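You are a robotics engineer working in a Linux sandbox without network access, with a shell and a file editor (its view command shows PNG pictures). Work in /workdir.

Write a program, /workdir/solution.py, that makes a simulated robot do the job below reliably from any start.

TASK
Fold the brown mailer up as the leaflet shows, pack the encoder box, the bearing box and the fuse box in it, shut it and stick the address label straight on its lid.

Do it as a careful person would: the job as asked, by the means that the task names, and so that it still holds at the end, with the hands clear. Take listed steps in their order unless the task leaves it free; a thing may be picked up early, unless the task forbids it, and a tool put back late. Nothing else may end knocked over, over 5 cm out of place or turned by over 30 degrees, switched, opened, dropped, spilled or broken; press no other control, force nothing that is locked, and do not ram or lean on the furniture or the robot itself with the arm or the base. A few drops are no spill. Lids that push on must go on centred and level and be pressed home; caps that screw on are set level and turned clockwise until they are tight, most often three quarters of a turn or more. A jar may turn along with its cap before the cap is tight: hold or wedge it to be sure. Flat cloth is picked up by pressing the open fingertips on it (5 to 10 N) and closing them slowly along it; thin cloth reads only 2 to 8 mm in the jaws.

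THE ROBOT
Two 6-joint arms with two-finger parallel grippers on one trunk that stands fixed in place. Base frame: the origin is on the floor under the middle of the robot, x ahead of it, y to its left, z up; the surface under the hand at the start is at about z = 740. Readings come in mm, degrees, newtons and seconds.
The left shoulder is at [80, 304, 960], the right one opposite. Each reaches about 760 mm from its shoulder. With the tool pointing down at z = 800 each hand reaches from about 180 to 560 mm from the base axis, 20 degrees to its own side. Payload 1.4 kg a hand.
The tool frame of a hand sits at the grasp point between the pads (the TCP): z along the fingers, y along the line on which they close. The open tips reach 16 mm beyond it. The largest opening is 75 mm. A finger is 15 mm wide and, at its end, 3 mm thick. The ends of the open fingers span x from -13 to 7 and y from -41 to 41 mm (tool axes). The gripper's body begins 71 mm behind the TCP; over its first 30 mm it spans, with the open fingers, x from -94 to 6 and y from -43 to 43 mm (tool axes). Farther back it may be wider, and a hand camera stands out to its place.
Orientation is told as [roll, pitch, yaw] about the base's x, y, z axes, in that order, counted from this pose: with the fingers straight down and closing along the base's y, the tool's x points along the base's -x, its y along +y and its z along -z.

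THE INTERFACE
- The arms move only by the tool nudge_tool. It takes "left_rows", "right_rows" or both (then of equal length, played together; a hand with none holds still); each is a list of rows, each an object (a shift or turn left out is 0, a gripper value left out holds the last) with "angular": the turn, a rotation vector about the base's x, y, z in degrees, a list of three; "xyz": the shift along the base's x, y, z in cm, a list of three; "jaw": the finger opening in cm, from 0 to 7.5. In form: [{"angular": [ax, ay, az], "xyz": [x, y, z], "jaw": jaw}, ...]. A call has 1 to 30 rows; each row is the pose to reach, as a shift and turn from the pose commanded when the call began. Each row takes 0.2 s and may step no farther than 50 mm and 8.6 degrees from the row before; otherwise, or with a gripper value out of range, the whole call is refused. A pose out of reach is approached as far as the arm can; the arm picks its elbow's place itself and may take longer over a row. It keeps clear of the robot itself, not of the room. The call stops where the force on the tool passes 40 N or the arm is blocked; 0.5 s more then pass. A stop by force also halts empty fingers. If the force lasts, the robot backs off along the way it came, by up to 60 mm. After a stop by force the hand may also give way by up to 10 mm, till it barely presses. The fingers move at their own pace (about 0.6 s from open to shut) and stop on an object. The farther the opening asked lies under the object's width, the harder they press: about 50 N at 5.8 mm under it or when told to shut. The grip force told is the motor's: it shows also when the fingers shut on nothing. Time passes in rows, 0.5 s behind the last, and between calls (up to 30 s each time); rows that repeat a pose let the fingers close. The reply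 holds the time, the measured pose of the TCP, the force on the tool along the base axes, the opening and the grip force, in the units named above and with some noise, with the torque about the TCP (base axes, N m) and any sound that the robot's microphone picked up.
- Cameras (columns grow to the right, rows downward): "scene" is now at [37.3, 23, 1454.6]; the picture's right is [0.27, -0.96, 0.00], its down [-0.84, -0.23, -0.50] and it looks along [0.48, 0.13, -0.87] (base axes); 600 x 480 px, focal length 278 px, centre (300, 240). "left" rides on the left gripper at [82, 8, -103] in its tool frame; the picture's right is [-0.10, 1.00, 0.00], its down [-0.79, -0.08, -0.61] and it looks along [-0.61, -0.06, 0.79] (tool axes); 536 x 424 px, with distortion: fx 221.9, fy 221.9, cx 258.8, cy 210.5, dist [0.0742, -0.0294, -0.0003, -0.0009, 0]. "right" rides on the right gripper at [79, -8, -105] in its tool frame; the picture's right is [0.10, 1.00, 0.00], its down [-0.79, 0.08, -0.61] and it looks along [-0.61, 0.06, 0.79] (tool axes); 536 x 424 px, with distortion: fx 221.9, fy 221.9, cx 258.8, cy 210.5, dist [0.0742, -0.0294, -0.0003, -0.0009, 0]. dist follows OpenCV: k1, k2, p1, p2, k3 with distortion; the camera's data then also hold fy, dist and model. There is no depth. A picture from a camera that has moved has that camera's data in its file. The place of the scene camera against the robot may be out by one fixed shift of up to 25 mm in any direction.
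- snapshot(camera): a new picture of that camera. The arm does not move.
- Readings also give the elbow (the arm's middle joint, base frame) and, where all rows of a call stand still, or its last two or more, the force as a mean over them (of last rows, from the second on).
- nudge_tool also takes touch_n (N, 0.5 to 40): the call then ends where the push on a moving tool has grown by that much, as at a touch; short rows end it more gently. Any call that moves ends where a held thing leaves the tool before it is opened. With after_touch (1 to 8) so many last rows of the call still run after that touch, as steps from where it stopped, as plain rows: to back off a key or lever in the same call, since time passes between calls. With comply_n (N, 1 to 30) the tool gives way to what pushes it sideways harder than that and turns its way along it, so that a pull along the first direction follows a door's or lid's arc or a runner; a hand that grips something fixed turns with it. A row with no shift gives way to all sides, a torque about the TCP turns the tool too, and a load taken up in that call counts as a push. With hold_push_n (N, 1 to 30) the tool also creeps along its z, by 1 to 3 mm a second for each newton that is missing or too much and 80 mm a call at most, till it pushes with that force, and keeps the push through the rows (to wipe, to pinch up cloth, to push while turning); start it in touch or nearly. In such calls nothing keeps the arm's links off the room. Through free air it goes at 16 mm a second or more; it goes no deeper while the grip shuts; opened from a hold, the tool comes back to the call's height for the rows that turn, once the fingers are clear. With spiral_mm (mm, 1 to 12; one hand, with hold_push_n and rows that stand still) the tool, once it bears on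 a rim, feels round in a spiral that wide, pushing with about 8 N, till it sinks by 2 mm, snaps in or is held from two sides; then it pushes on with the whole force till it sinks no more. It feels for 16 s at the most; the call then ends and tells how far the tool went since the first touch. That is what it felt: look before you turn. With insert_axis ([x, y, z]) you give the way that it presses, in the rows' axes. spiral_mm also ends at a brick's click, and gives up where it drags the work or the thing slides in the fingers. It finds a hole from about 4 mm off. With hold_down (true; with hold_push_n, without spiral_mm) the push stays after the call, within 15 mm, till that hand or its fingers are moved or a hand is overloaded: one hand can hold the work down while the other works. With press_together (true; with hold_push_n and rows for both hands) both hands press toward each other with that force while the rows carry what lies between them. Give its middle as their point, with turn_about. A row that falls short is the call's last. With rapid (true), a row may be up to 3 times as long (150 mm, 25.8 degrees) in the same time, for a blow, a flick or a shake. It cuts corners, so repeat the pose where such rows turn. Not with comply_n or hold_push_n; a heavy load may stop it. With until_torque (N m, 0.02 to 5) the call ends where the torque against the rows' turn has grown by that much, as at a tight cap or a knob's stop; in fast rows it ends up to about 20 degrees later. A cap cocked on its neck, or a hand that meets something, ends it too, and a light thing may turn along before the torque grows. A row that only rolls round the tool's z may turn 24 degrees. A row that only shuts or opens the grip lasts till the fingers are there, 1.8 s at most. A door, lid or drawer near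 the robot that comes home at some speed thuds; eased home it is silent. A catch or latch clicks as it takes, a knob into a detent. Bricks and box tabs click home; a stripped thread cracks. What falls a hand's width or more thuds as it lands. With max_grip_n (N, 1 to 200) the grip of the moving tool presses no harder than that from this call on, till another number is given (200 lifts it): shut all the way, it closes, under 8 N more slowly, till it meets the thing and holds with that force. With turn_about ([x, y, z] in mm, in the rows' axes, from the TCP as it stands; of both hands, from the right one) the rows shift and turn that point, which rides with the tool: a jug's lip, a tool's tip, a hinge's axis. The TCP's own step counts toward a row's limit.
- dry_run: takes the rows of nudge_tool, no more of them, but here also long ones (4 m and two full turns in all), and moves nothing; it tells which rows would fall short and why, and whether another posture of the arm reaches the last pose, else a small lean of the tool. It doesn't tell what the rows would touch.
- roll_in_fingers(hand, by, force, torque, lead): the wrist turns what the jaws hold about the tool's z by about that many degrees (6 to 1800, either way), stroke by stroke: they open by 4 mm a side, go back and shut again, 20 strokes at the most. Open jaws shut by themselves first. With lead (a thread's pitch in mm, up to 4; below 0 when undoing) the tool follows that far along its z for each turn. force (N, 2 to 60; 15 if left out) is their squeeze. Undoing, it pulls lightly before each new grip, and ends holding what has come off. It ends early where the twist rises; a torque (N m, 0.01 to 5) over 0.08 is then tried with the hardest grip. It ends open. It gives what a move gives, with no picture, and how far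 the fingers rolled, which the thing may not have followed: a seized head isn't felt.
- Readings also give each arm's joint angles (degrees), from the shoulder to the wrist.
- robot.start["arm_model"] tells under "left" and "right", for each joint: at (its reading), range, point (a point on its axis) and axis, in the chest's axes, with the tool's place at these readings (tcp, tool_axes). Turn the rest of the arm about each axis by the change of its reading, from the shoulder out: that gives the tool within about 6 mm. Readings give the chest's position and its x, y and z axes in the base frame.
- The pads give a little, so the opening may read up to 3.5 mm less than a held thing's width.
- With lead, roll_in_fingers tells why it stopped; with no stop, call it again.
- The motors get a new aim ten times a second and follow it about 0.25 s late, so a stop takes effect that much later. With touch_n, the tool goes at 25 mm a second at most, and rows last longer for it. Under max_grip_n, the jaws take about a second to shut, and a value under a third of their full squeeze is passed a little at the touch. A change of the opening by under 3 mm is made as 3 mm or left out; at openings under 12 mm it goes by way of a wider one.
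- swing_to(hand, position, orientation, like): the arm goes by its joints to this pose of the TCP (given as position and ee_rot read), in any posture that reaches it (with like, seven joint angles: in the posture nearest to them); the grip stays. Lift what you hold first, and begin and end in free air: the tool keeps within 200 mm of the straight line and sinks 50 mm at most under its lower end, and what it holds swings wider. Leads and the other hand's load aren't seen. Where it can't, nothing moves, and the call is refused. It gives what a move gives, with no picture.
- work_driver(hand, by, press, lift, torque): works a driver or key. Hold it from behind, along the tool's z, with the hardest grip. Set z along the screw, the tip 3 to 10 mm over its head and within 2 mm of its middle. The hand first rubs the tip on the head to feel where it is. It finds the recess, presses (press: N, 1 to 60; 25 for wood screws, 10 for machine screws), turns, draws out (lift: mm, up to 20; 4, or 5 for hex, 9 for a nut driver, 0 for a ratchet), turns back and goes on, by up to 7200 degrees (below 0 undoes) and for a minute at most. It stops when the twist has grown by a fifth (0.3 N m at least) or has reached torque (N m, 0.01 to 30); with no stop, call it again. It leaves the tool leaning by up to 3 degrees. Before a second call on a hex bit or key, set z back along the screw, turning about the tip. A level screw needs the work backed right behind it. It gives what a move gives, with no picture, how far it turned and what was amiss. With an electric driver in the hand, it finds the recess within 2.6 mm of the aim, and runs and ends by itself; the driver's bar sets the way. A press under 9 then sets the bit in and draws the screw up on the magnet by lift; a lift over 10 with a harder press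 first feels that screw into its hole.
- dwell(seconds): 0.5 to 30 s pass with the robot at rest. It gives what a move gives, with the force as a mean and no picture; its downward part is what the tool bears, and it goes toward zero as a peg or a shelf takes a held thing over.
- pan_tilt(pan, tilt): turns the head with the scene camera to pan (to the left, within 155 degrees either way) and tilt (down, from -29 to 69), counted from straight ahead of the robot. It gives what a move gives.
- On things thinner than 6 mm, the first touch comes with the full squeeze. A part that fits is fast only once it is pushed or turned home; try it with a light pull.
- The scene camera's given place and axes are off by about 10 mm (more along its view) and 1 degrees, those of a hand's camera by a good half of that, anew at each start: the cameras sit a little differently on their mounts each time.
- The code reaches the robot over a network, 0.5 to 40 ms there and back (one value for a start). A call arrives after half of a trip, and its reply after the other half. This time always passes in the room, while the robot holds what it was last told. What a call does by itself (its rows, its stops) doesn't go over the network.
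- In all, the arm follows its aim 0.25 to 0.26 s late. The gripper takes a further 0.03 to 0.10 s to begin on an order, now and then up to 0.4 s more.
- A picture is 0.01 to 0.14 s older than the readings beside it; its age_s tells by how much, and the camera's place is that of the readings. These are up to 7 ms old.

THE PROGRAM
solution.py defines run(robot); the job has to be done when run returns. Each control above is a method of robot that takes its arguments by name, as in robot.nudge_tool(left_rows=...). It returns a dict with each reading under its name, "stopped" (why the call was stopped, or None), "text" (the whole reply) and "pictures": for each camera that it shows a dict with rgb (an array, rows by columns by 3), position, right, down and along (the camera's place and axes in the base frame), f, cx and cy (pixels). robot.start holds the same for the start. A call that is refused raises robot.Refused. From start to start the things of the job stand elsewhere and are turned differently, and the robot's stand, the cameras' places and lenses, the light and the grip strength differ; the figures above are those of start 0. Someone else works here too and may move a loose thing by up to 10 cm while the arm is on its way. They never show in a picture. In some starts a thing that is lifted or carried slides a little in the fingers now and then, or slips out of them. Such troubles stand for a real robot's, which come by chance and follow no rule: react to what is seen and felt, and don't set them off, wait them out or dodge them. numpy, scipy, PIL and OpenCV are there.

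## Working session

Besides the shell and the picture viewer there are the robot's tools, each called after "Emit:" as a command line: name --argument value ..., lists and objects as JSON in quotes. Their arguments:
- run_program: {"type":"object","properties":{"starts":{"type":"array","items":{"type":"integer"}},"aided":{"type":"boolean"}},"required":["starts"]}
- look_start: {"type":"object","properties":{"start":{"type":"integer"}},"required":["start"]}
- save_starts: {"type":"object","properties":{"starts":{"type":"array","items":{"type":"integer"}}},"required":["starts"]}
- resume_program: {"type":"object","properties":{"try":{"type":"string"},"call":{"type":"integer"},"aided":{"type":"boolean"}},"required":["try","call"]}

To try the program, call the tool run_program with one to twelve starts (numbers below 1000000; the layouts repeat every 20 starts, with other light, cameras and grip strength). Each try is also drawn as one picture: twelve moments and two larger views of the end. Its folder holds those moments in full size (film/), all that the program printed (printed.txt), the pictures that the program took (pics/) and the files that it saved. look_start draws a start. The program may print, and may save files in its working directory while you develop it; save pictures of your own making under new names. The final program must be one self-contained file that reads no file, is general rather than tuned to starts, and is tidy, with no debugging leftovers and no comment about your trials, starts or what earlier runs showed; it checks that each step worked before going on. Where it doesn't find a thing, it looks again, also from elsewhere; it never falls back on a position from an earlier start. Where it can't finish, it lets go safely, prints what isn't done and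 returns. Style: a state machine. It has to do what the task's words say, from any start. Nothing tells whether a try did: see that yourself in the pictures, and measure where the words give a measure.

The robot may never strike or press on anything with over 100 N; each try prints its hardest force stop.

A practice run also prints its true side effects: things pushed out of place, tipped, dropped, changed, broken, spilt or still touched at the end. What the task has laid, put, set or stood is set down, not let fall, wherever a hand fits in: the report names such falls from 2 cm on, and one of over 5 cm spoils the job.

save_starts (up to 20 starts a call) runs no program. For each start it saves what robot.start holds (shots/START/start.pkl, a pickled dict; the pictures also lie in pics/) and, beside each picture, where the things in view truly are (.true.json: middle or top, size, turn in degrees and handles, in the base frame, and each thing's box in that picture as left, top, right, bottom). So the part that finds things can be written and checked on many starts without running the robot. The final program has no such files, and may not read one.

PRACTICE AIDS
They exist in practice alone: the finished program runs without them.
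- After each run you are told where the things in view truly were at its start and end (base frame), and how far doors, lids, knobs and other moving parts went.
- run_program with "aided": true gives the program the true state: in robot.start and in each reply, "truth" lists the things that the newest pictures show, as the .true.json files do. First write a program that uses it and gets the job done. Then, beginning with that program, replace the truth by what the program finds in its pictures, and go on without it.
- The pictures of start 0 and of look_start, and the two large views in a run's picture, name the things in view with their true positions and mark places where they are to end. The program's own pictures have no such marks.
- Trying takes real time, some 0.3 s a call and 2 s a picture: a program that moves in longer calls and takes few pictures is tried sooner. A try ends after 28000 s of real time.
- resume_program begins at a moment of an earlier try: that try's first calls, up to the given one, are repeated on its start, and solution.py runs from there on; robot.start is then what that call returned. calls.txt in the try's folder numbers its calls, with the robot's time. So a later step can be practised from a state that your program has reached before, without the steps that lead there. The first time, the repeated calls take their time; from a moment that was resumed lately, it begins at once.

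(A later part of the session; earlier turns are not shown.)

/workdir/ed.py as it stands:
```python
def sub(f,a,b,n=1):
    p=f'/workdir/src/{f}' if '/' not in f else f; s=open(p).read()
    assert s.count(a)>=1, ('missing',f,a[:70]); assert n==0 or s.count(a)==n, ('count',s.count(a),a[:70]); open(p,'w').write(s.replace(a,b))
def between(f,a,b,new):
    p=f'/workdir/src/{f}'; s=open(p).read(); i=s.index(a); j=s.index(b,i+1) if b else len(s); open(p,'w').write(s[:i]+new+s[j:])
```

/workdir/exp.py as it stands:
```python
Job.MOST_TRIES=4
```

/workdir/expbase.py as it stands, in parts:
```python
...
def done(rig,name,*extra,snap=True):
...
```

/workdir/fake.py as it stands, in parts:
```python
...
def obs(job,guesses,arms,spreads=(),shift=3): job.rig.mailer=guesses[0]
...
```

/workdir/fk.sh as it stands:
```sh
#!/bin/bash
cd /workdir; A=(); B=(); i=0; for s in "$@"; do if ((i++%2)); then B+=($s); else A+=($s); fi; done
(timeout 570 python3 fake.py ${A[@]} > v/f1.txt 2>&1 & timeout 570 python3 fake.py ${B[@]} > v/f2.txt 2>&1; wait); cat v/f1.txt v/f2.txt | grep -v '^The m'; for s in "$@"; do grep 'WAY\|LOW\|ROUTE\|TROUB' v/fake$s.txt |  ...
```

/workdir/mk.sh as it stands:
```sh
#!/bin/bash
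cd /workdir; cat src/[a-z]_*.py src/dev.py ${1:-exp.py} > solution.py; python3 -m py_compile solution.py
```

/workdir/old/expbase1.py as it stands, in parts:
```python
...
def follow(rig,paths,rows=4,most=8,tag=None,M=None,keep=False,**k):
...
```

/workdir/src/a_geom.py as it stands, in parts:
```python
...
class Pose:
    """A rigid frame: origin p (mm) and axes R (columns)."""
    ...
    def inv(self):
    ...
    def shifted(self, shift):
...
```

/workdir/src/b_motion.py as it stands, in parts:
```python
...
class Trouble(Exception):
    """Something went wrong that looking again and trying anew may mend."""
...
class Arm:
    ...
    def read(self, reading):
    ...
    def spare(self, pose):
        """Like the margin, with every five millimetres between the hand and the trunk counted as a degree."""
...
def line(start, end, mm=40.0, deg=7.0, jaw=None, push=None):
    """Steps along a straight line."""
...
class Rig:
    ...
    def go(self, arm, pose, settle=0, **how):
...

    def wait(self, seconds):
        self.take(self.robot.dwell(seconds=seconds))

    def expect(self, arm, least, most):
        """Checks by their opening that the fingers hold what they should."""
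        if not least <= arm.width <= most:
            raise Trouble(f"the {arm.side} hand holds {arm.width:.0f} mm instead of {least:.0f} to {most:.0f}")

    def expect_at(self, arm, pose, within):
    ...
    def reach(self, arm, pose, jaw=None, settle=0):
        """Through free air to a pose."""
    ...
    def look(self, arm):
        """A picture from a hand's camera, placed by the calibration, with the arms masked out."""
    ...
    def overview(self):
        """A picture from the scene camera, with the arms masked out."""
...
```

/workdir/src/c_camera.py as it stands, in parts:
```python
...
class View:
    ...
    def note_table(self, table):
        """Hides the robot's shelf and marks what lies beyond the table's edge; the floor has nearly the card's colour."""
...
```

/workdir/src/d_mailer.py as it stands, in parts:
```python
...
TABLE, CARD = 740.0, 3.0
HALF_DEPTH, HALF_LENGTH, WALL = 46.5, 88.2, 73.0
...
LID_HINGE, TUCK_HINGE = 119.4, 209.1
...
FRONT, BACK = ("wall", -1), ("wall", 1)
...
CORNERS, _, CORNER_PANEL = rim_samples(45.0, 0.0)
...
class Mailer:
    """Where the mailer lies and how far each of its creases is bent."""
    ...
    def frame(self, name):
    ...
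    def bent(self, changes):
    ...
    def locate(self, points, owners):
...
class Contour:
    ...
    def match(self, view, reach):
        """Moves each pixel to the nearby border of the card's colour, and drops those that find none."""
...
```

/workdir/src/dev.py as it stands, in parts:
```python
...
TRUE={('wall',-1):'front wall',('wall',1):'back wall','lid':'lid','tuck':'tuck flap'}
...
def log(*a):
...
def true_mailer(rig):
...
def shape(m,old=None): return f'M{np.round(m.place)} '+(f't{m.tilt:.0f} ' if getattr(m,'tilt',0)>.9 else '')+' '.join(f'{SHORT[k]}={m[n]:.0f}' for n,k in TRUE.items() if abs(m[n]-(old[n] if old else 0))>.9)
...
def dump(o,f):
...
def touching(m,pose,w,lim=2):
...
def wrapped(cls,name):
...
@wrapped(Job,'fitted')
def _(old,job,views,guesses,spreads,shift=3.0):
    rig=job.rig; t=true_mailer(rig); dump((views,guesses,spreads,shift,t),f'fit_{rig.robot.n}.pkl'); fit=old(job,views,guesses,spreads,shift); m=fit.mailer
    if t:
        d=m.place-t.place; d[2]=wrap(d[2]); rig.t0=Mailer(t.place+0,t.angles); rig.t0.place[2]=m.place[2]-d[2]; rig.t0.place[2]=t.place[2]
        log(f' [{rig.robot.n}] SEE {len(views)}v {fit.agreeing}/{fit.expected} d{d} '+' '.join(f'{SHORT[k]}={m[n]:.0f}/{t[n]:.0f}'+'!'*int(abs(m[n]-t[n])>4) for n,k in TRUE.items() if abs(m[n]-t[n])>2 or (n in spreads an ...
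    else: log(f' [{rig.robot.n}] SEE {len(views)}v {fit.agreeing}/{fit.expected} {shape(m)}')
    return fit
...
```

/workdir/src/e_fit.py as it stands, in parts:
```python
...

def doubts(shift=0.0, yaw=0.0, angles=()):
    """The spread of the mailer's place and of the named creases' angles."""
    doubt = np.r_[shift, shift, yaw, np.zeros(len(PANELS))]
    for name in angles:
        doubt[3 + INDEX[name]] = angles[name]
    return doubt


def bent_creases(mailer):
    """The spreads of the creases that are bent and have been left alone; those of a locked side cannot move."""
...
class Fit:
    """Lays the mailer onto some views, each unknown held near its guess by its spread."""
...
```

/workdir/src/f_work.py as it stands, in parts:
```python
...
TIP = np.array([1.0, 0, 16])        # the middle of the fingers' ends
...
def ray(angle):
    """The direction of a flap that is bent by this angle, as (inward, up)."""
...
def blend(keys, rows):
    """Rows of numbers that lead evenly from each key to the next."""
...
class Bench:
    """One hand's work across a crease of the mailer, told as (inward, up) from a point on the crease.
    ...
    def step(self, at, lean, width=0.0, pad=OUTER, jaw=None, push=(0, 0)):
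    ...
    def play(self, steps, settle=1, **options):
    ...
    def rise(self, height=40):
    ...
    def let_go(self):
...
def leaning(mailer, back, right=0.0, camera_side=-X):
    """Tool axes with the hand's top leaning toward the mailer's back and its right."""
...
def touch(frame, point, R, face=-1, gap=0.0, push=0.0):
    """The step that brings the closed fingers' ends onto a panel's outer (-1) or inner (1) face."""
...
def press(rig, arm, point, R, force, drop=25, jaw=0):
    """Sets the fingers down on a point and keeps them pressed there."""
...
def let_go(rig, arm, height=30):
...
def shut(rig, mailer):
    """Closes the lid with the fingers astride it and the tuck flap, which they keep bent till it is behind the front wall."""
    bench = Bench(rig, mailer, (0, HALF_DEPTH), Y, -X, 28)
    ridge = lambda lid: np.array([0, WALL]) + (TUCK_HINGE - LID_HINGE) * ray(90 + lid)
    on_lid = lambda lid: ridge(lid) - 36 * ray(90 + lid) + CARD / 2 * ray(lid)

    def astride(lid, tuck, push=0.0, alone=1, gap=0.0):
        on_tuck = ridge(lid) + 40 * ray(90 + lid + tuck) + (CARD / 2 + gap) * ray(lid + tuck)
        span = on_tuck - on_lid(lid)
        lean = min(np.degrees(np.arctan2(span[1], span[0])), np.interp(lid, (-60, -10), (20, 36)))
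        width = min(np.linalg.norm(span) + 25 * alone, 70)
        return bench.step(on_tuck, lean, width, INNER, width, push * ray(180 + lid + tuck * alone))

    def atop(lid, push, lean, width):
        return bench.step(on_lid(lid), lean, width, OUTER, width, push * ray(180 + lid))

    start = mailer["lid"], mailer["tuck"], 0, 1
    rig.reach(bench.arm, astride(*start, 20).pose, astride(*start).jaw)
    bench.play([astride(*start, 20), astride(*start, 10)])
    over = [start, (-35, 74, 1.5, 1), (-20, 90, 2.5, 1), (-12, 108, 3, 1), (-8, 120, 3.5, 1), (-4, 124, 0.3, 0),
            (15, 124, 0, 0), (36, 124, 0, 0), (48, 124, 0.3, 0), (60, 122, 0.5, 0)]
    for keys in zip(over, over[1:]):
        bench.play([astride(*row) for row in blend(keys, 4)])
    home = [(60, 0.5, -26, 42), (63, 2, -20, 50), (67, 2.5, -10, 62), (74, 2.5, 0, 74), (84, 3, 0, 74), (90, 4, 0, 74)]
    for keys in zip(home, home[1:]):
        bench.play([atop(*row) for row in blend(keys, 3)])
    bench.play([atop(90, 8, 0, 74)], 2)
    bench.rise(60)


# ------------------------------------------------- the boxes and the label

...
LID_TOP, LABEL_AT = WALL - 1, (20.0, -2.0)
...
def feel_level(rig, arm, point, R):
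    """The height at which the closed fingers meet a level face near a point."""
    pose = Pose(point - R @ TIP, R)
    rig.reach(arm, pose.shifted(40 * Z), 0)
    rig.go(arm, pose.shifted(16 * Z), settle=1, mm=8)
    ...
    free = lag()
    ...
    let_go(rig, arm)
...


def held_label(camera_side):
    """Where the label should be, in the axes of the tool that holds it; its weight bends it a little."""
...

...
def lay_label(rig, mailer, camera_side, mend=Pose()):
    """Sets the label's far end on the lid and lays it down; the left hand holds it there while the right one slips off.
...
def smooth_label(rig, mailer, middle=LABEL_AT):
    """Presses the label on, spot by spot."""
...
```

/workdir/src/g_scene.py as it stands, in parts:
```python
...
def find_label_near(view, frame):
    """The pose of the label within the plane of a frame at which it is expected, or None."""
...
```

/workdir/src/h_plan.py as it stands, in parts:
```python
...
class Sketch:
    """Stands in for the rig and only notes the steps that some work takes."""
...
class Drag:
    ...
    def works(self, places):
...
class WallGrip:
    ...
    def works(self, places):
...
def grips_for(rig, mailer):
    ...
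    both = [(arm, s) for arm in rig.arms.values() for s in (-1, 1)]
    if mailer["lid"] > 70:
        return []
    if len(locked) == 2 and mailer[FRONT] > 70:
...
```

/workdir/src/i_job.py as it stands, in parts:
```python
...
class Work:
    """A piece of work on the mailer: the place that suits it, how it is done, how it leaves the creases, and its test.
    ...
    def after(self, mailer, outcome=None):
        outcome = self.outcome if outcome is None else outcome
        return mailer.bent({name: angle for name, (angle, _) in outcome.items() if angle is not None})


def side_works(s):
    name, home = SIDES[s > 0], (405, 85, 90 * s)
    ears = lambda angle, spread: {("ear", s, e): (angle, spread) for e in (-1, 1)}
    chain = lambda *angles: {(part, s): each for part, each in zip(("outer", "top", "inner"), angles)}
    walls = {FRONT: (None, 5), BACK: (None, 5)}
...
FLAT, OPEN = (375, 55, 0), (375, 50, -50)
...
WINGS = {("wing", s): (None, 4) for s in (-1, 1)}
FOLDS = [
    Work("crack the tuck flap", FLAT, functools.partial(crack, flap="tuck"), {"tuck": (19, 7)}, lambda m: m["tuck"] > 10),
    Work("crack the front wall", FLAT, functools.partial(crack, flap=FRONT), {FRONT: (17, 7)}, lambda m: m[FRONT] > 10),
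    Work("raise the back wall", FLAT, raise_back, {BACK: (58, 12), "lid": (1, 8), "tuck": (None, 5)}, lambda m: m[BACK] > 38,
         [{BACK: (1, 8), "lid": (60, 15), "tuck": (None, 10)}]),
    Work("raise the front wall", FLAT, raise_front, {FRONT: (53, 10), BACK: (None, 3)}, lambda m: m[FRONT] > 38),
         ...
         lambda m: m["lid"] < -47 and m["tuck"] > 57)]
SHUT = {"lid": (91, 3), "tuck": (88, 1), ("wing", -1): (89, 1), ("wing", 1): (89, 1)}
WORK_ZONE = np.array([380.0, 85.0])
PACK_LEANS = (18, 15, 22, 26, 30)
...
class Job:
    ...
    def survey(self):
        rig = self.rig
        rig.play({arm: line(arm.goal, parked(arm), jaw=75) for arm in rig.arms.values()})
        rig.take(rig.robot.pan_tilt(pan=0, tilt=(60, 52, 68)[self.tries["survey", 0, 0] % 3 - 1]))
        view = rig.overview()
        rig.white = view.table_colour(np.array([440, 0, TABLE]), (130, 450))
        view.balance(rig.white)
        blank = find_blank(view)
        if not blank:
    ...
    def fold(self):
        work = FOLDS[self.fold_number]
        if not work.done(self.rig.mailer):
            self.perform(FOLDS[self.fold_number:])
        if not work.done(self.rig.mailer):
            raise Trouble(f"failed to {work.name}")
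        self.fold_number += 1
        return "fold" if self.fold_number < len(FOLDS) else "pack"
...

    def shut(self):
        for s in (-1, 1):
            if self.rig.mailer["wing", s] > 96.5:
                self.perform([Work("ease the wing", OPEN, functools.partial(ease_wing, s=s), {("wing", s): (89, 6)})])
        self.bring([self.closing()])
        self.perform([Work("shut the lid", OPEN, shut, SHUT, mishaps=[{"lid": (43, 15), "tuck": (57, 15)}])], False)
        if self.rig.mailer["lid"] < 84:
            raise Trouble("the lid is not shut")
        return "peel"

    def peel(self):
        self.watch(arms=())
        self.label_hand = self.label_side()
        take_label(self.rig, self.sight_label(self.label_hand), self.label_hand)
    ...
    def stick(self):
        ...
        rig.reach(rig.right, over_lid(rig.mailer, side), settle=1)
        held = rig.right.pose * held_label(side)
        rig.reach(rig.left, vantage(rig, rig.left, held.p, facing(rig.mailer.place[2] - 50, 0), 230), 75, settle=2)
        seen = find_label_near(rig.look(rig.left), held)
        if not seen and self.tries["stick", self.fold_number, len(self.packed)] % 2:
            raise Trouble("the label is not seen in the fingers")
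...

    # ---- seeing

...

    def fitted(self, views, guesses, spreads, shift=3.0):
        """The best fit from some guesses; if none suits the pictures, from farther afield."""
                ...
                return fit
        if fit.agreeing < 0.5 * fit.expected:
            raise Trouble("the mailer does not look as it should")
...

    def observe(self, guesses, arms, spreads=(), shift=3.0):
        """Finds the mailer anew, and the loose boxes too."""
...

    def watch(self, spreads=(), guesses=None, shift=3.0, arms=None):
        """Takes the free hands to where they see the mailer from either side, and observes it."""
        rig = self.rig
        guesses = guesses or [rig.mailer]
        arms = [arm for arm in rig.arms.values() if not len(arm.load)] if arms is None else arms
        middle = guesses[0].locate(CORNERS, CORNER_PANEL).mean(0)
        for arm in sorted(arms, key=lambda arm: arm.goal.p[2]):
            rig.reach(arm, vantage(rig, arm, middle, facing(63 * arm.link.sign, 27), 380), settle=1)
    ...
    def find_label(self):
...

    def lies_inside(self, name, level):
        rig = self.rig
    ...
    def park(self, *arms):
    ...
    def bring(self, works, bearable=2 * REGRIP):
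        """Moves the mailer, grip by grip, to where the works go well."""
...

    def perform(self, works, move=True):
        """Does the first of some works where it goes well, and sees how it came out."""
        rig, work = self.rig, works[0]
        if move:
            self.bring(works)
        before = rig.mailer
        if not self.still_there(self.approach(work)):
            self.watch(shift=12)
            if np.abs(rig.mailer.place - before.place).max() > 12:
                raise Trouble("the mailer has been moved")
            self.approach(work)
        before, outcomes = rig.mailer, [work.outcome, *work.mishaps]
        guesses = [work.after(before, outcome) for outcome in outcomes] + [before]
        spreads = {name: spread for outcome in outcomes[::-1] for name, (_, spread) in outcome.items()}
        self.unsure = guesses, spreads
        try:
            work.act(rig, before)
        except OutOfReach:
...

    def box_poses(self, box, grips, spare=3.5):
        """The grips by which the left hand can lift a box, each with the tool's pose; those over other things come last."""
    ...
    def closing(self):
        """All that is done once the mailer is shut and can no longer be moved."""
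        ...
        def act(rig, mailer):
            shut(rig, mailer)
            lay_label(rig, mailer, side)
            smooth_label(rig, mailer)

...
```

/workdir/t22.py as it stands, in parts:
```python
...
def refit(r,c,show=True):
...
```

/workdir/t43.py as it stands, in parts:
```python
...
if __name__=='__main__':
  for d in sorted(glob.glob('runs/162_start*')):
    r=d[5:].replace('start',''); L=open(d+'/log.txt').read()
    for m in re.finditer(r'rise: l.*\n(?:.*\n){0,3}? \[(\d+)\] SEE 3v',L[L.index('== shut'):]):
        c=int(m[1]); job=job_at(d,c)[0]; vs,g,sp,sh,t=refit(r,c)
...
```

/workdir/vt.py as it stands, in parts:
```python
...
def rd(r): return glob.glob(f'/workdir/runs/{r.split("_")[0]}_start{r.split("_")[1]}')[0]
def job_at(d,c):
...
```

```bash
cd /workdir; grep -n "self.watch\|self.observe\|self.fitted\|unsure\|still_there" src/*.py; grep -n "fitted\|observe\|watch\|def " fake.py | head -50
```

```text
src/dev.py:116:@wrapped(Job,'still_there')
src/i_job.py:67:        self.unsure = self.taken_at = self.label_hand = None
src/i_job.py:146:        self.observe([rig.mailer], [rig.right])
src/i_job.py:148:        self.watch({"lid": 3, "tuck": 2, ("wing", -1): 4, ("wing", 1): 4})
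src/i_job.py:163:        self.watch(arms=())
src/i_job.py:173:        self.observe([rig.mailer], [])
src/i_job.py:189:        self.watch()
src/i_job.py:211:        blank = self.fitted([rig.overview()], [rig.mailer], {}).mailer
src/i_job.py:225:        rig.mailer = self.fitted([overview], [blank], {}).mailer
src/i_job.py:258:        rig.mailer = self.fitted(self.views, guesses, dict(spreads), shift).mailer
src/i_job.py:262:    def still_there(self, arm):
src/i_job.py:280:        self.observe(guesses, arms, spreads, shift)
src/i_job.py:391:            self.watch({FRONT: 6, BACK: 5} if mailer[FRONT] > 32 else {}, shift=10)
src/i_job.py:410:        if not self.still_there(self.approach(work)):
src/i_job.py:411:            self.watch(shift=12)
src/i_job.py:418:        self.unsure = guesses, spreads
src/i_job.py:425:        self.watch(spreads, guesses, 6)
src/i_job.py:426:        self.unsure = None
src/i_job.py:543:            guesses, spreads = self.unsure or ([self.rig.mailer], {})
src/i_job.py:546:                self.watch(spreads, guesses, 12)
src/i_job.py:547:                self.unsure = None
5:    def __init__(s,start):
8:    def nudge_tool(s,**k):
16:    def dwell(s,seconds): s.o['clock']+=seconds; return dict(s.o)
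19:def obs(job,guesses,arms,spreads=(),shift=3): job.rig.mailer=guesses[0]
20:S.Job.still_there=lambda *a:True; S.Job.sight_label=lambda j,s:j.rig.table.label; S.Job.observe=obs; S.Job.sight_blank=lambda j:None; S.Job.lies_inside=lambda *a:True; S.Rig.look=lambda r,a:None
```

```bash
cd /workdir; python3 - <<'E'
from ed import *
sub('e_fit.py','''def doubts(shift=0.0''','''Guess = collections.namedtuple("Guess", "mailer spreads", defaults=[{}])        # spreads: of the creases that may have moved


def doubts(shift=0.0''')
sub('i_job.py','''        return mailer.bent({name: angle for name, (angle, _) in outcome.items() if angle is not None})
''','''        return mailer.bent({name: angle for name, (angle, _) in outcome.items() if angle is not None})

    def guesses(self, mailer):
        """How the mailer may look afterwards: as it should, after a mishap, or unchanged."""
        spreads = lambda outcome: {name: spread for name, (_, spread) in (self.outcome | outcome).items()}
        return [Guess(self.after(mailer, outcome), spreads(outcome)) for outcome in (self.outcome, *self.mishaps, {})]
''')
sub('i_job.py','self.observe([rig.mailer], [rig.right])','self.observe([rig.right])')
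sub('i_job.py','self.watch({"lid": 3, "tuck": 2, ("wing", -1): 4, ("wing", 1): 4})','self.watch([Guess(rig.mailer, {"lid": 3, "tuck": 2, ("wing", -1): 4, ("wing", 1): 4})])')
sub('i_job.py','self.observe([rig.mailer], [])','self.observe([])')
sub('i_job.py','self.fitted([rig.overview()], [rig.mailer], {}).mailer','self.fitted([rig.overview()], [Guess(rig.mailer)]).mailer')
sub('i_job.py','self.fitted([overview], [blank], {}).mailer','self.fitted([overview], [Guess(blank)]).mailer')
between('i_job.py','    def fitted(self','        if fit.agreeing < 0.5','''    def fitted(self, views, guesses, shift=3.0):
        """The best fit from some guesses, the first being favoured; if none suits the pictures, from farther afield."""
        for widen in (1, 12):
            far = min(shift * widen, 45)
            fits = [Fit(views, mailer, doubts(far, far / 2.8, bent_creases(mailer) | spreads)) for mailer, spreads in guesses]
            fit = max(fits, key=lambda fit: fit.merit + FAVOUR * (fit is fits[0]))
            if fit.agreeing > 0.7 * fit.expected:
                return fit
''')
sub('i_job.py','def observe(self, guesses, arms, spreads=(), shift=3.0):','def observe(self, arms, guesses=None, shift=3.0):')
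sub('i_job.py','self.fitted(self.views, guesses, dict(spreads), shift).mailer','self.fitted(self.views, guesses or [Guess(rig.mailer)], shift).mailer')
sub('i_job.py','def watch(self, spreads=(), guesses=None, shift=3.0, arms=None):','def watch(self, guesses=None, shift=3.0):')
sub('i_job.py','''        guesses = guesses or [rig.mailer]
        arms = [arm for arm in rig.arms.values() if not len(arm.load)] if arms is None else arms
        middle = guesses[0].locate(CORNERS, CORNER_PANEL).mean(0)
''','''        arms = [arm for arm in rig.arms.values() if not len(arm.load)]
        middle = rig.mailer.locate(CORNERS, CORNER_PANEL).mean(0)
''')
sub('i_job.py','self.observe(guesses, arms, spreads, shift)','self.observe(arms, guesses, shift)')
sub('i_job.py','self.watch(arms=())','self.observe([])')
sub('i_job.py','self.watch({FRONT: 6, BACK: 5} if mailer[FRONT] > 32 else {}, shift=10)','self.watch([Guess(rig.mailer, {FRONT: 6, BACK: 5} if mailer[FRONT] > 32 else {})], 10)')
between('i_job.py','        before, outcomes = rig.mailer, [work.outcome','    def box_poses','''        before = rig.mailer
        self.unsure = work.guesses(before)
        try:
            work.act(rig, before)
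        except OutOfReach:
            self.shunned.append((work.name, before.place))
            raise
        rig.mailer = work.after(rig.mailer)
        self.watch(work.guesses(Mailer(rig.mailer.place, before.angles)), 6)
        self.unsure = None

''')
sub('i_job.py','''            guesses, spreads = self.unsure or ([self.rig.mailer], {})
''','')
sub('i_job.py','self.watch(spreads, guesses, 12)','self.watch(self.unsure, 12)')
sub('i_job.py','WORK_ZONE = ','FAVOUR = 25.0       # the merit by which a mishap must fit better than the outcome that is expected\nWORK_ZONE = ')
sub('dev.py',"def _(old,job,views,guesses,spreads,shift=3.0):\n    rig=job.rig; t=true_mailer(rig); dump((views,guesses,spreads,shift,t),f'fit_{rig.robot.n}.pkl'); fit=old(job,views,guesses,spreads,shift); m=fit.mailer",
"def _(old,job,views,guesses,shift=3.0):\n    rig=job.rig; t=true_mailer(rig); spreads=guesses[0][1]; dump((views,[g[0] for g in guesses],spreads,shift,t),f'fit_{rig.robot.n}.pkl'); fit=old(job,views,guesses,shift); m=fit.mailer")
s=open('fake.py').read().replace("def obs(job,guesses,arms,spreads=(),shift=3): job.rig.mailer=guesses[0]","def obs(job,arms,guesses=None,shift=3): job.rig.mailer=guesses[0][0] if guesses else job.rig.mailer"); open('fake.py','w').write(s)
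E
./mk.sh; cat > t44.py <<'E'
from t22 import *
for d in sorted(glob.glob('runs/162_start*')+glob.glob('runs/159_start*'))[int(sys.argv[1])::2]:
    r=d[5:].replace('start',''); L=open(d+'/log.txt').read()
    for seg in L.split('\n== ')[1:]:
        m=re.match(r'fold(\d+)',seg)
        if not m or not FOLDS[int(m[1])].mishaps: continue
        w=FOLDS[int(m[1])]
        for c in map(int,re.findall(r'\[(\d+)\] SEE 3v',seg)):
            try: vs,g,sp,sh,t=refit(r,c)
            except Exception as e: continue
            if len(g)<2: continue
            job=job_at(d,c)[0]
            for v in vs: v.note_table(job.rig.table)
            fits=[Fit(vs,a,doubts(sh,sh/2.8,bent_creases(a)|b)) for a,b in w.guesses(g[-1])]
            k=np.argmax([f.merit+FAVOUR*(i==0) for i,f in enumerate(fits)]); f=fits[k]
            print(r,c,m[1],k,[round(x.merit-fits[0].merit) for x in fits[1:]],w.done(f.mailer),w.done(t),'' if k==0 and w.done(t) else shape(f.mailer,g[-1])+' TRUE '+shape(t,g[-1]),flush=True)
E
(python3 t44.py 0 > v/a.txt & python3 t44.py 1 > v/b.txt; wait); cat v/a.txt v/b.txt | cut -c1-250
```

```text
159_10 243 2 0 [-294, -125] True True 
159_10 353 5 0 [-99, -98, -120, -1159] True True 
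159_10 449 7 0 [-97, -106, -111, -1662] True True 
159_12 227 2 0 [-303, -5316] True True 
159_12 332 5 0 [-97, -87, -94, -1156] True True 
159_12 428 7 0 [-90, -89, -121, -1639] True True 
159_14 242 2 0 [-296, -4811] True True 
159_14 350 5 0 [-75, -72, -93, -1074] True True 
159_14 436 7 2 [219, 238, 233, -751] False False M[ 399.   55. -271.] F=46 B=28 Ro=60 Rt=24 Ri=43 Rbe=62 TRUE M[387.  54.  89.] t20 Lt=91 Li=89 Ro=80 Rt=65 Ri=12 Rfe=62 Rbe=62
159_18 241 2 0 [-306, -4331] True True 
159_18 349 5 0 [-121, -111, -129, -879] True True 
159_18 442 7 0 [-98, -88, -98, -1528] True True 
162_21 261 2 0 [-286, -112] True True 
162_21 354 5 0 [-122, -117, -148, -1016] True True 
162_21 512 7 0 [-76, -73, -92, -1878] True True 
162_26 307 2 0 [-300, -1504] True True 
162_26 406 5 0 [-89, -79, -94, -1118] True True 
162_26 505 7 0 [-97, -90, -122, -1705] True True 
162_34 217 2 0 [-288, -4783] True True 
162_34 305 5 0 [-94, -96, -121, -1133] True True 
162_34 398 7 0 [-103, -105, -129, -1590] True True 
162_37 262 2 0 [-298, -4876] True True 
162_37 360 5 0 [-90, -92, -107, -946] True True 
162_37 453 7 0 [-106, -97, -116, -1484] True True 
159_11 260 2 0 [-279, -117] True True 
159_11 366 5 0 [-120, -115, -127, -1136] True True 
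159_11 459 7 0 [-99, -109, -137, -1590] True True 
159_13 232 2 0 [-312, -1557] True True 
159_13 341 5 4 [1083, 1068, 1290, 1352] False False M[ 343.   42. -109.] F=55 TRUE M[ 357.   40. -109.] F=55 B=52 Lid=-1 T=15 Lbe=52
159_13 402 5 0 [-106, -102, -116, -1243] True True 
159_13 504 7 0 [-102, -96, -105, -1547] True True 
159_16 311 2 0 [-283, -118] True True 
159_16 416 5 0 [-99, -94, -106, -915] True True 
159_16 520 7 0 [-103, -95, -116, -1427] True True 
159_8 265 2 0 [-263, -2545] True True 
159_8 356 5 0 [-95, -79, -93, -1243] True True 
159_8 456 7 0 [-90, -87, -98, -1976] True True 
162_22 267 2 0 [-334, -4488] True True 
162_22 369 5 0 [-72, -68, -81, -790] True True 
162_22 458 7 4 [1021, 1206, 1267, 1332] False False M[ 432.   44. -268.]  TRUE M[434.  47.  92.] T=15 Lo=88 Lt=89 Li=90 Rfe=56
162_22 512 7 0 [-88, -89, -103, -1559] True True 
162_27 253 2 0 [-311, -122] True True 
162_27 351 5 0 [-89, -88, -110, -1044] True True 
162_27 441 7 0 [-100, -89, -117, -1525] True True 
162_35 245 2 0 [-314, -4358] True True 
162_35 385 5 0 [-93, -96, -115, -928] True True 
162_35 482 7 0 [-76, -81, -98, -1668] True True 
162_39 260 2 0 [-284, -3583] True True 
162_39 372 5 0 [-73, -66, -85, -992] True True 
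162_39 471 7 0 [-82, -85, -107, -1493] True True 
```

```bash
cd /workdir; python3 - <<'E'
from ed import *
# glance
open('src/b_motion.py','a').write('''
    def glance(self, guess, arms=(), shift=3.0):
        """The mailer as the cameras show it from where they are, or None if it does not look like the guess."""
        views = [self.look(arm) for arm in arms] + [self.overview()]
        fit = Fit(views, guess.mailer, doubts(shift, 0.4 * shift, bent_creases(guess.mailer) | guess.spreads))
        return fit.mailer if fit.agreeing > 0.65 * fit.expected else None
''')
between('i_job.py','        rig = self.rig\n        fit = Fit([rig.look(arm), rig.overview()]','    def watch(','''        rig = self.rig
        seen = rig.glance(Guess(rig.mailer), [arm])
        if seen and np.abs(seen.place - rig.mailer.place).max() < 7:
            rig.mailer = seen
        return rig.mailer is seen

''')
sub('h_plan.py','''    def wait(self, seconds):
        pass

    def expect(self, arm, *what):
        pass

    expect_at = expect
''','''    def ignore(self, *what, **how):
        pass

    wait = expect = expect_at = glance = ignore
''')
sub('h_plan.py','    if mailer["lid"] > 70:\n','    if mailer["lid"] > 70 or (mailer["lid"] > -20 and mailer["tuck"] > 45):\n')
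between('f_work.py','    start = mailer["lid"], mailer["tuck"], 0, 1\n','# ------------------------------------------------- the boxes','''    def follow(keys, step, rows):
        for pair in zip(keys, keys[1:]):
            bench.play([step(*row) for row in blend(pair, rows)])

    start, upright = (mailer["lid"], mailer["tuck"], 0, 1), (15, 124, 0, 0)
    rig.reach(bench.arm, astride(*start, 20).pose, astride(*start).jaw)
    bench.play([astride(*start, 20), astride(*start, 10)])
    follow([start, (-35, 74, 1.5, 1), (-20, 90, 2.5, 1), (-12, 108, 3, 1), (-8, 120, 3.5, 1), (-4, 124, 0.3, 0), upright], astride, 4)
    slid = rig.glance(Guess(mailer.bent({"lid": 8, "tuck": 126}), {"lid": 8, "tuck": 5}), shift=7)
    if slid:
        rig.mailer, bench = slid, Bench(rig, slid, (0, HALF_DEPTH), Y, -X, 28)
    follow([upright, (36, 124, 0, 0), (48, 124, 0.3, 0), (60, 122, 0.5, 0)], astride, 4)
    follow([(60, 0.5, -26, 42), (63, 2, -20, 50), (67, 2.5, -10, 62), (74, 2.5, 0, 74), (84, 3, 0, 74), (90, 4, 0, 74)], atop, 3)
    bench.play([atop(90, 8, 0, 74)], 2)
    bench.rise(60)


def press_lid(rig, mailer):
    """Presses the lid home near its front edge, where the tuck flap locks."""
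    def on(angle, gap=0.0, push=0.0):
        return touch(mailer.bent({"lid": angle}).frame("lid"), (0, TUCK_HINGE - 20), leaning(mailer, 25, -10), -1, gap, push)

    rig.reach(rig.left, on(mailer["lid"], 35).pose, 0)
    rig.play({rig.left: [on(mailer["lid"], gap) for gap in (25, 15, 7)] + [on(a, push=2) for a in np.linspace(mailer["lid"], 91, 4)]})
    rig.play({rig.left: [on(91, push=push) for push in (4, 6, 8, 10)]}, 2)
    let_go(rig, rig.left, 40)


def lift_lid(rig, mailer, most=-80):
    """Gets under a tuck flap that has missed the front wall and bends the lid back by it, for another go."""
    bench = Bench(rig, mailer, (15, HALF_DEPTH), Y, X)
    edge = (TUCK_HINGE - LID_HINGE) * ray(90) + 66 * ray(90 + mailer["tuck"])
    radius, ahead = np.linalg.norm(edge) - 20, np.degrees(np.arctan2(*edge))
    under = lambda lid, push=0.0: bench.step([0, WALL] + radius * ray(90 + lid + ahead), -42, jaw=0, push=push * ray(lid + ahead))
    start = under(min(mailer["lid"] + 20, 86 - ahead)).pose
    press(rig, rig.left, mailer.pose([2 - HALF_LENGTH, -28, WALL - CARD]), leaning(mailer, 0, -14), 6)
    rig.reach(bench.arm, start.shifted(-45 * start.R[:, 2]), 0)
    bench.play(line(bench.arm.goal, start, mm=12) + [under(lid, 0.8) for lid in np.linspace(mailer["lid"] + 10, most - 8, 20)])
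    bench.play([under(lid) for lid in np.linspace(most, -20, 6)])
    rig.go(bench.arm, bench.arm.goal.shifted(-50 * start.R[:, 2]))
    let_go(rig, rig.left)


''')
between('f_work.py','    """The height at which the closed fingers meet','def held_label','''    """The height at which the closed fingers meet a level face near a point, and so stop following their command."""
    pose = Pose(point - R @ TIP, R)
    rig.reach(arm, pose.shifted(40 * Z), 0)
    rig.go(arm, pose.shifted(16 * Z), settle=1, mm=8)
    heights = [arm.pose(TIP)[2]]
    while len(heights) < 5 or heights[-5] - heights[-1] > 4:
        if arm.goal.p[2] < pose.p[2] - 36:
            raise Trouble("the fingers feel nothing")
        rig.go(arm, arm.goal.shifted(-4 * Z), settle=1)
        heights.append(arm.pose(TIP)[2])
    let_go(rig, arm)
    return heights[-3] - np.abs(R[2, :2]) @ [8, 3]


''')
between('i_job.py','SHUT = {"lid"','FAVOUR =','''SHUT = {"lid": (91, 3), "tuck": (88, 1), ("wing", -1): (90, 1), ("wing", 1): (90, 1)}
NOT_SHUT = [{"lid": (lid, 10), "tuck": (tuck, 10)} for lid, tuck in ((70, 104), (43, 60), (0, 78))]
SHUT_LID = Work("shut the lid", OPEN, shut, SHUT, lambda m: m["lid"] > 65 or (m["lid"] > 45 and m["tuck"] > 95), NOT_SHUT)
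PRESS_LID = Work("press the lid home", OPEN, press_lid, SHUT, lambda m: m["lid"] > 81, NOT_SHUT[:2])
LIFT_LID = Work("lift the lid", OPEN, lift_lid, {"lid": (-36, 10), "tuck": (None, 10), **WINGS}, lambda m: m["lid"] < -20)
''')
between('i_job.py','    def shut(self):','    def peel(self)','''    def shut(self):
        if not SHUT_LID.done(self.rig.mailer):
            if not LIFT_LID.done(self.rig.mailer):
                self.insist(LIFT_LID)
            for s in (-1, 1):
                if self.rig.mailer["wing", s] > 96.5:
                    self.perform([Work("ease the wing", OPEN, functools.partial(ease_wing, s=s), {("wing", s): (89, 6)})])
            self.bring([self.closing()])
            self.insist(SHUT_LID)
        self.insist(PRESS_LID)
        return "peel"

''')
sub('i_job.py','''        if not work.done(self.rig.mailer):
            self.perform(FOLDS[self.fold_number:])
        if not work.done(self.rig.mailer):
            raise Trouble(f"failed to {work.name}")
''','''        if not work.done(self.rig.mailer):
            self.bring(FOLDS[self.fold_number:])
            self.perform(work)
''')
sub('i_job.py','self.insist(','self.perform(',0)
sub('i_job.py','''                    self.perform([Work("ease the wing", OPEN, functools.partial(ease_wing, s=s), {("wing", s): (89, 6)})])
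''','''                    work = Work("ease the wing", OPEN, functools.partial(ease_wing, s=s), {("wing", s): (89, 6)})
                    self.bring([work])
                    self.perform(work)
''')
sub('i_job.py','''    def perform(self, works, move=True):
        """Does the first of some works where it goes well, and sees how it came out."""
        rig, work = self.rig, works[0]
        if move:
            self.bring(works)
        before = rig.mailer
''','''    def perform(self, work):
        """Does a work where the mailer lies, and sees whether it came out right."""
        rig, before = self.rig, self.rig.mailer
''')
sub('i_job.py','''        self.unsure = None

    def box_poses''','''        self.unsure = None
        if work.done and not work.done(rig.mailer):
            raise Trouble(f"failed to {work.name}")

    def box_poses''')
between('i_job.py','        if not seen and self.tries["stick"','    # ---- seeing','''        if seen:
            rig.go(rig.left, rig.left.goal.shifted(-50 * rig.left.goal.R[:, 2]))
        elif self.label_left_behind():
            return "peel"
        elif not rig.attempt:
            raise Trouble("the label is not seen in the fingers")
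        lay_label(rig, rig.mailer, side, held_label(side) * (seen or held).inv() * held * held_label(side).inv())
        return "smooth"

    def smooth(self):
        rig = self.rig
        self.watch()
        middle = rig.mailer.pose * Pose([*LABEL_AT, LID_TOP])
        seen = [pose for view in self.views if (pose := find_label_near(view, middle))]
        if not seen and self.label_left_behind():
            return "peel"
        if not seen:
            raise Trouble("the label is not on the lid")
        self.park(rig.right)
        smooth_label(rig, rig.mailer, rig.mailer.pose.inv()(np.mean([pose.p for pose in seen], 0))[:2])
        return "done"

''')
sub('i_job.py','held_label(side) * (seen or held).inv() * held * held_label(side).inv())','held_label(side) * seen.inv() * tool if seen else Pose())')
sub('i_job.py','        held = rig.right.pose * held_label(side)\n','        tool = rig.right.pose\n        held = tool * held_label(side)\n')
sub('i_job.py','''    def lies_inside(self''','''    def label_left_behind(self):
        """Tells whether the label is still on its feeder, and so not in the fingers."""
        rig = self.rig
        self.park()
        label = find_label(rig.overview())
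        if label and np.linalg.norm(label.pose.p - rig.table.label.pose.p) < 120:
            rig.right.load = np.zeros((0, 3))
            return True
        return False

    def lies_inside(self''')
sub('i_job.py','''            shut(rig, mailer)
''','''            shut(rig, mailer)
            press_lid(rig, mailer)
''')
open('src/dev.py','a').write('''@wrapped(Rig,'glance')
def _(old,rig,guess,arms=(),shift=3.0):
    m=old(rig,guess,arms,shift); t=true_mailer(rig)
    if not arms:
        log(f' [{rig.robot.n}] MID',m and (m.place-guess.mailer.place,round(m['lid']),round(m['tuck'])),t and (t.place-rig.t0.place,t['lid'],t['tuck']))
        if m and t: rig.t0=Mailer(t.place+0,t.angles)
    return m
''')
E
./mk.sh; cat > t45.py <<'E'
from vt import *
job=job_at(rd('162_26'),711)[0]; rig=job.rig
def gaps(act,m):
    sk=Sketch(act,m); out=[]
    for arm,st in((rig.left,sk.left.steps),(rig.right,sk.right.steps)):
        if st: out.append((arm.side,round(min(arm.spare(s.pose) for s in st),1)))
    return out
for place in ((402,48,-56),(365,28,-57),(388,55,-49),(365,64,-48),(379,73,-51),(370,45,-50)):
    m=Mailer(place,rig.mailer.angles)
    print(place,[gaps(lift_lid,m.bent({'lid':a,'tuck':b})) for a,b in((45,57),(-4,82))],gaps(press_lid,m.bent({'lid':76})))
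m=Mailer((385,50,-50),rig.mailer.angles).bent({'lid':45,'tuck':57}); sk=Sketch(lift_lid,m)
print(touching(m,sk.left.steps[6].pose,0,20))
for s in sk.right.steps[:26:2]:
    free=[a for a in range(45,-100,-2) if not touching(m.bent({'lid':a}),s.pose,0,0)]
    a=free[0]; print(m.pose.inv()(s.pose(TIP)).round(),a,touching(m.bent({'lid':a}),s.pose,0,15))
E
python3 t45.py
```

```text
(402, 48, -56) [[('left', np.float64(19.4)), ('right', np.float64(7.3))], [('left', np.float64(19.4)), ('right', np.float64(19.2))]] [('left', np.float64(17.5))]
(365, 28, -57) [[('left', np.float64(12.8)), ('right', np.float64(0.9))], [('left', np.float64(12.8)), ('right', np.float64(13.3))]] [('left', np.float64(23.7))]
(388, 55, -49) [[('left', np.float64(14.5)), ('right', np.float64(6.1))], [('left', np.float64(14.5)), ('right', np.float64(17.6))]] [('left', np.float64(25.8))]
(365, 64, -48) [[('left', np.float64(11.1)), ('right', np.float64(2.4))], [('left', np.float64(11.1)), ('right', np.float64(13.9))]] [('left', np.float64(29.3))]
(379, 73, -51) [[('left', np.float64(13.9)), ('right', np.float64(4.2))], [('left', np.float64(13.9)), ('right', np.float64(16.0))]] [('left', np.float64(26.0))]
(370, 45, -50) [[('left', np.float64(12.2)), ('right', np.float64(2.8))], [('left', np.float64(12.2)), ('right', np.float64(14.5))]] [('left', np.float64(28.1))]
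f-:F15 f-:Lid11@[-66,12,-38] f-:T-12@[-29,-11,-42] f-:Lo-4 f-:Lt-4 f-:Li-3 f-:Lfe-2 f-:Lw-5@[-17,-4,-1] f+:F19 f+:Lid-12@[-26,12,-48] f+:T-12@[-33,11,-46] f+:Lo-3 f+:Lt-4 f+:Li-2 f+:Lfe-1 f+:Lw-9@[-21,9,-27] body:Lid10 body:T12 body:Lw16
[  15. -101.  113.] 45 
[ 15. -86.  96.] 45 f-:T12@[-40,-22,0]
[ 15. -71.  80.] 45 f-:T5@[-40,-22,-22]
[ 15. -65. 109.] 37 f-:T2@[8,-15,-11] f+:T14@[21,-15,-11]
[ 15. -51. 137.] 45 f-:T4 f+:T4
[ 15. -31. 160.] 45 
[ 15.  -5. 177.] 45 
[ 15.  24. 187.] 45 
[ 15.  55. 189.] 45 
[ 15.  85. 182.] 45 
[ 15. 112. 169.] 45 
[ 15. 135. 148.] 45 
[ 15. 152. 123.] 45 
```

```bash
cd /workdir; python3 - <<'E'
from ed import *
sub('f_work.py','mailer.pose([2 - HALF_LENGTH, -28, WALL - CARD]), leaning(mailer, 0, -14), 6)','mailer.pose([5 - HALF_LENGTH, -32, WALL]), leaning(mailer, 0, -32, -Y), 6)')
s=open('t45.py').read()
s=s[:s.index("print(touching(m,sk.left")]+'''for a in(45,20,0,-30): print(touching(m.bent({'lid':a}),sk.left.steps[6].pose,0,14))
a=45
for s in sk.right.steps[:26:2]:
    while 'T-' in touching(m.bent({'lid':a}),s.pose,0,0): a-=1
    print(m.pose.inv()(s.pose(TIP)).round(),a,touching(m.bent({'lid':a}),s.pose,0,15))
'''
open('t45.py','w').write(s.replace('round(min(arm.spare(s.pose) for s in st),1)','round(min(arm.spare(s.pose) for s in st))'))
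E
./mk.sh; python3 t45.py
```

```text
(402, 48, -56) [[('left', 13), ('right', 7)], [('left', 13), ('right', 19)]] [('left', 18)]
(365, 28, -57) [[('left', 10), ('right', 1)], [('left', 10), ('right', 13)]] [('left', 24)]
(388, 55, -49) [[('left', 11), ('right', 6)], [('left', 11), ('right', 18)]] [('left', 26)]
(365, 64, -48) [[('left', 10), ('right', 2)], [('left', 10), ('right', 14)]] [('left', 29)]
(379, 73, -51) [[('left', 11), ('right', 4)], [('left', 11), ('right', 16)]] [('left', 26)]
(370, 45, -50) [[('left', 10), ('right', 3)], [('left', 10), ('right', 14)]] [('left', 28)]
f-:F9 f-:Lid10@[-45,-24,-11] f-:Lo2 f-:Lt-2 f-:Li-2 f-:Lfe1 f-:Lw6 f+:F9 f+:Lo-2 f+:Lt-3 f+:Li1 f+:Lfe-2 f+:Lw7
f-:F9 f-:Lid13@[-63,-29,-20] f-:Lo2 f-:Lt-2 f-:Li-2 f-:Lfe1 f-:Lw8 f+:F9 f+:Lo-2 f+:Lt-3 f+:Li1 f+:Lfe-2 f+:Lw12 body:Lid6 body:T10 body:Lw11
f-:F9 f-:Lo2 f-:Lt-2 f-:Li-2 f-:Lfe1 f-:Lw11@[-38,-20,3] f+:F9 f+:Lo-2 f+:Lt-3 f+:Li1 f+:Lfe-2 body:Lid5 body:T13 body:Lw7
f-:F9 f-:Lo2 f-:Lt-2 f-:Li-2 f-:Lfe1 f+:F9 f+:Lo-2 f+:Lt-3 f+:Li1 f+:Lfe-2 body:Lw9
[  15. -101.  113.] 45 
[ 15. -86.  96.] 45 f-:T12@[-40,-22,0]
[ 15. -71.  80.] 45 f-:T5@[-40,-22,-22]
[ 15. -65. 109.] 38 f-:T0@[-16,-13,-11] f+:T12@[17,-13,-11]
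[ 15. -51. 137.] 26 f-:T1@[-12,-13,-6] f+:T11@[-8,-13,-6]
[ 15. -31. 160.] 14 f-:T0@[-24,-11,-3] f+:T9@[-24,-11,-3]
[ 15.  -5. 177.] 14 f-:T4 f+:T2
[ 15.  24. 187.] 14 
[ 15.  55. 189.] 14 
[ 15.  85. 182.] 14 
[ 15. 112. 169.] 14 
[ 15. 135. 148.] 14 
[ 15. 152. 123.] 14 
```

```bash
cd /workdir; sed -i 's/leaning(mailer, 0, -32, -Y), 6)/leaning(mailer, 0, -35, -Y), 6)/' src/f_work.py; ./mk.sh exp.py; ./fk.sh 3 5 2>&1 | grep -v ROUTE | tail; ./mk.sh exp.py; grep ' shut ' runs/162_start26/cks.txt; sed -n '709,713p' runs/162_start26/calls.txt | cut -c1-100
```

```text
    old=getattr(cls,name); setattr(cls,name,lambda self,*a,**k:f(old,self,*a,**k))
                                                               ~^^^^^^^^^^^^^^^^^
  File "/workdir/solution.py", line 2839, in _
    v=old(rig); v.pic=f'{rig.robot.n}_scene'; v.white=rig.white; return v
  File "/workdir/solution.py", line 549, in overview
    view = View(self.robot.snapshot(camera="scene")["pictures"]["scene"], self.white)
                ^^^^^^^^^^^^^^^^^^^
  File "/workdir/solution.py", line 2756, in __getattr__
    f=getattr(s._r,name)
AttributeError: 'Fake' object has no attribute 'snapshot'
711 shut 1196.4 348.4 185.3 1022.1 352.4 -72.6 1014.7
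709 1196.4 s snapshot
710 1196.4 s snapshot
711 1196.5 s snapshot
712 1200.4 s nudge_tool
713 1203.5 s nudge_tool
```

```bash
cd /workdir; sed -i 's/^S.Job.still_there=lambda \*a:True;/S.Rig.glance=lambda *a,**k:None; S.Job.still_there=lambda *a:True;/' fake.py; ./fk.sh 3 5 2>&1 | grep -v '^.:  ROUTE' | tail -5; ./mk.sh exp.py
```

```text
3 done 13 t=909 cpu=33 calls=439 ways 8 LOW 0 ROUTE 3
5 done 13 t=894 cpu=33 calls=432 ways 7 LOW 0 ROUTE 3
```

Emit:
resume_program --try "162_start26" --call 711 --aided true

```text
start 26: the program ran to its end; ended at 1389 s after 120 calls; force stops 2, the hardest at 40 N; side effects: none; picture: runs/163_start26/film.png
truly, at the start (base frame, mm): brown mailer middle [438.0, -82.0, 741.0], turned 167.0 degrees; encoder box middle [616.0, 113.0, 748.0], turned -177.0 degrees; brown mailer inside top [437.0, -86.0, 743.0], turned 167.0 degrees; bearing box middle [374.0, 143.0, 748.0], turned -168.0 degrees; fuse box middle [271.0, 299.0, 748.0], turned 92.0 degrees; address label middle [411.0, -498.0, 815.0], turned -108.0 degrees; brown mailer right back ear middle [317.0, -138.0, 741.0], turned to 0.0 degrees (shut 90.0, open 0.0); brown mailer right outer wall middle [316.0, -54.0, 741.0], turned to -0.0 degrees (shut 90.0, open 0.0); brown mailer right wall top middle [278.0, -45.0, 741.0], turned to -0.0 degrees (shut 90.0, open 0.0); brown mailer right lid wing middle [301.0, -218.0, 741.0], turned to 0.0 degrees (shut 90.0, open 0.0); brown mailer right inner wall middle [240.0, -36.0, 741.0], turned to -0.0 degrees (shut 90.0, open 0.0); brown mailer back wall middle [420.0, -163.0, 741.0], turned to -0.0 degrees (shut 90.0, open 0.0); brown mailer lid middle [401.0, -242.0, 741.0], turned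 to -0.0 degrees (shut 90.0, open 0.0); brown mailer right front ear middle [354.0, 21.0, 741.0], turned to -0.0 degrees (shut 90.0, open 0.0); brown mailer front wall middle [457.0, -2.0, 741.0], turned to -0.0 degrees (shut 90.0, open 0.0); brown mailer tuck flap middle [384.0, -318.0, 741.0], turned to -0.0 degrees (shut 90.0, open 0.0)
truly, at the end (base frame, mm): address label middle [400.0, 20.0, 814.0], turned -51.0 degrees; label feeder middle [457.0, -513.0, 777.0], turned -107.0 degrees; brown mailer left wall top middle [340.0, 106.0, 814.0], turned to 90.4 degrees (shut 90.0, open 0.0)
truly, parts that move: brown mailer right back ear turns from 90 (shut) to 0 (open) degrees: 0 at the start, 0 to 112.2 on the way, 89.4 at the end; brown mailer right outer wall turns from 90 (shut) to 0 (open) degrees: -0 at the start, -0.3 to 105 on the way, 89.6 at the end; brown mailer right wall top turns from 90 (shut) to 0 (open) degrees: -0 at the start, -0.7 to 129.8 on the way, 90.5 at the end; brown mailer right lid wing turns from 90 (shut) to 0 (open) degrees: 0 at the start, -0.1 to 172 on the way, 92.4 at the end; brown mailer right inner wall turns from 90 (shut) to 0 (open) degrees: -0 at the start, -0 to 95.4 on the way, 88.9 at the end; brown mailer back wall turns from 90 (shut) to 0 (open) degrees: -0 at the start, -0.1 to 127.6 on the way, 91 at the end; brown mailer lid turns from 90 (shut) to 0 (open) degrees: -0 at the start, -101.2 to 91.5 on the way, 91.5 at the end; brown mailer right front ear turns from 90 (shut) to 0 (open) degrees: -0 at the start, -0.1 to 112.5 on the way, 89.4 at the end
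restored /workdir/runs/162_start26/ck_711_shut.pkl 0.2
The mailer is folded, packed, shut and labelled.
END done 13 3 t=1389 M[393.  40. -51.] F=89 B=91 Lid=92 T=88 Lo=90 Lt=90 Li=89 Lfe=89 Lbe=89 Lw=94 Ro=90 Rt=90 Ri=89 Rfe=89 Rbe=89 Rw=92
```

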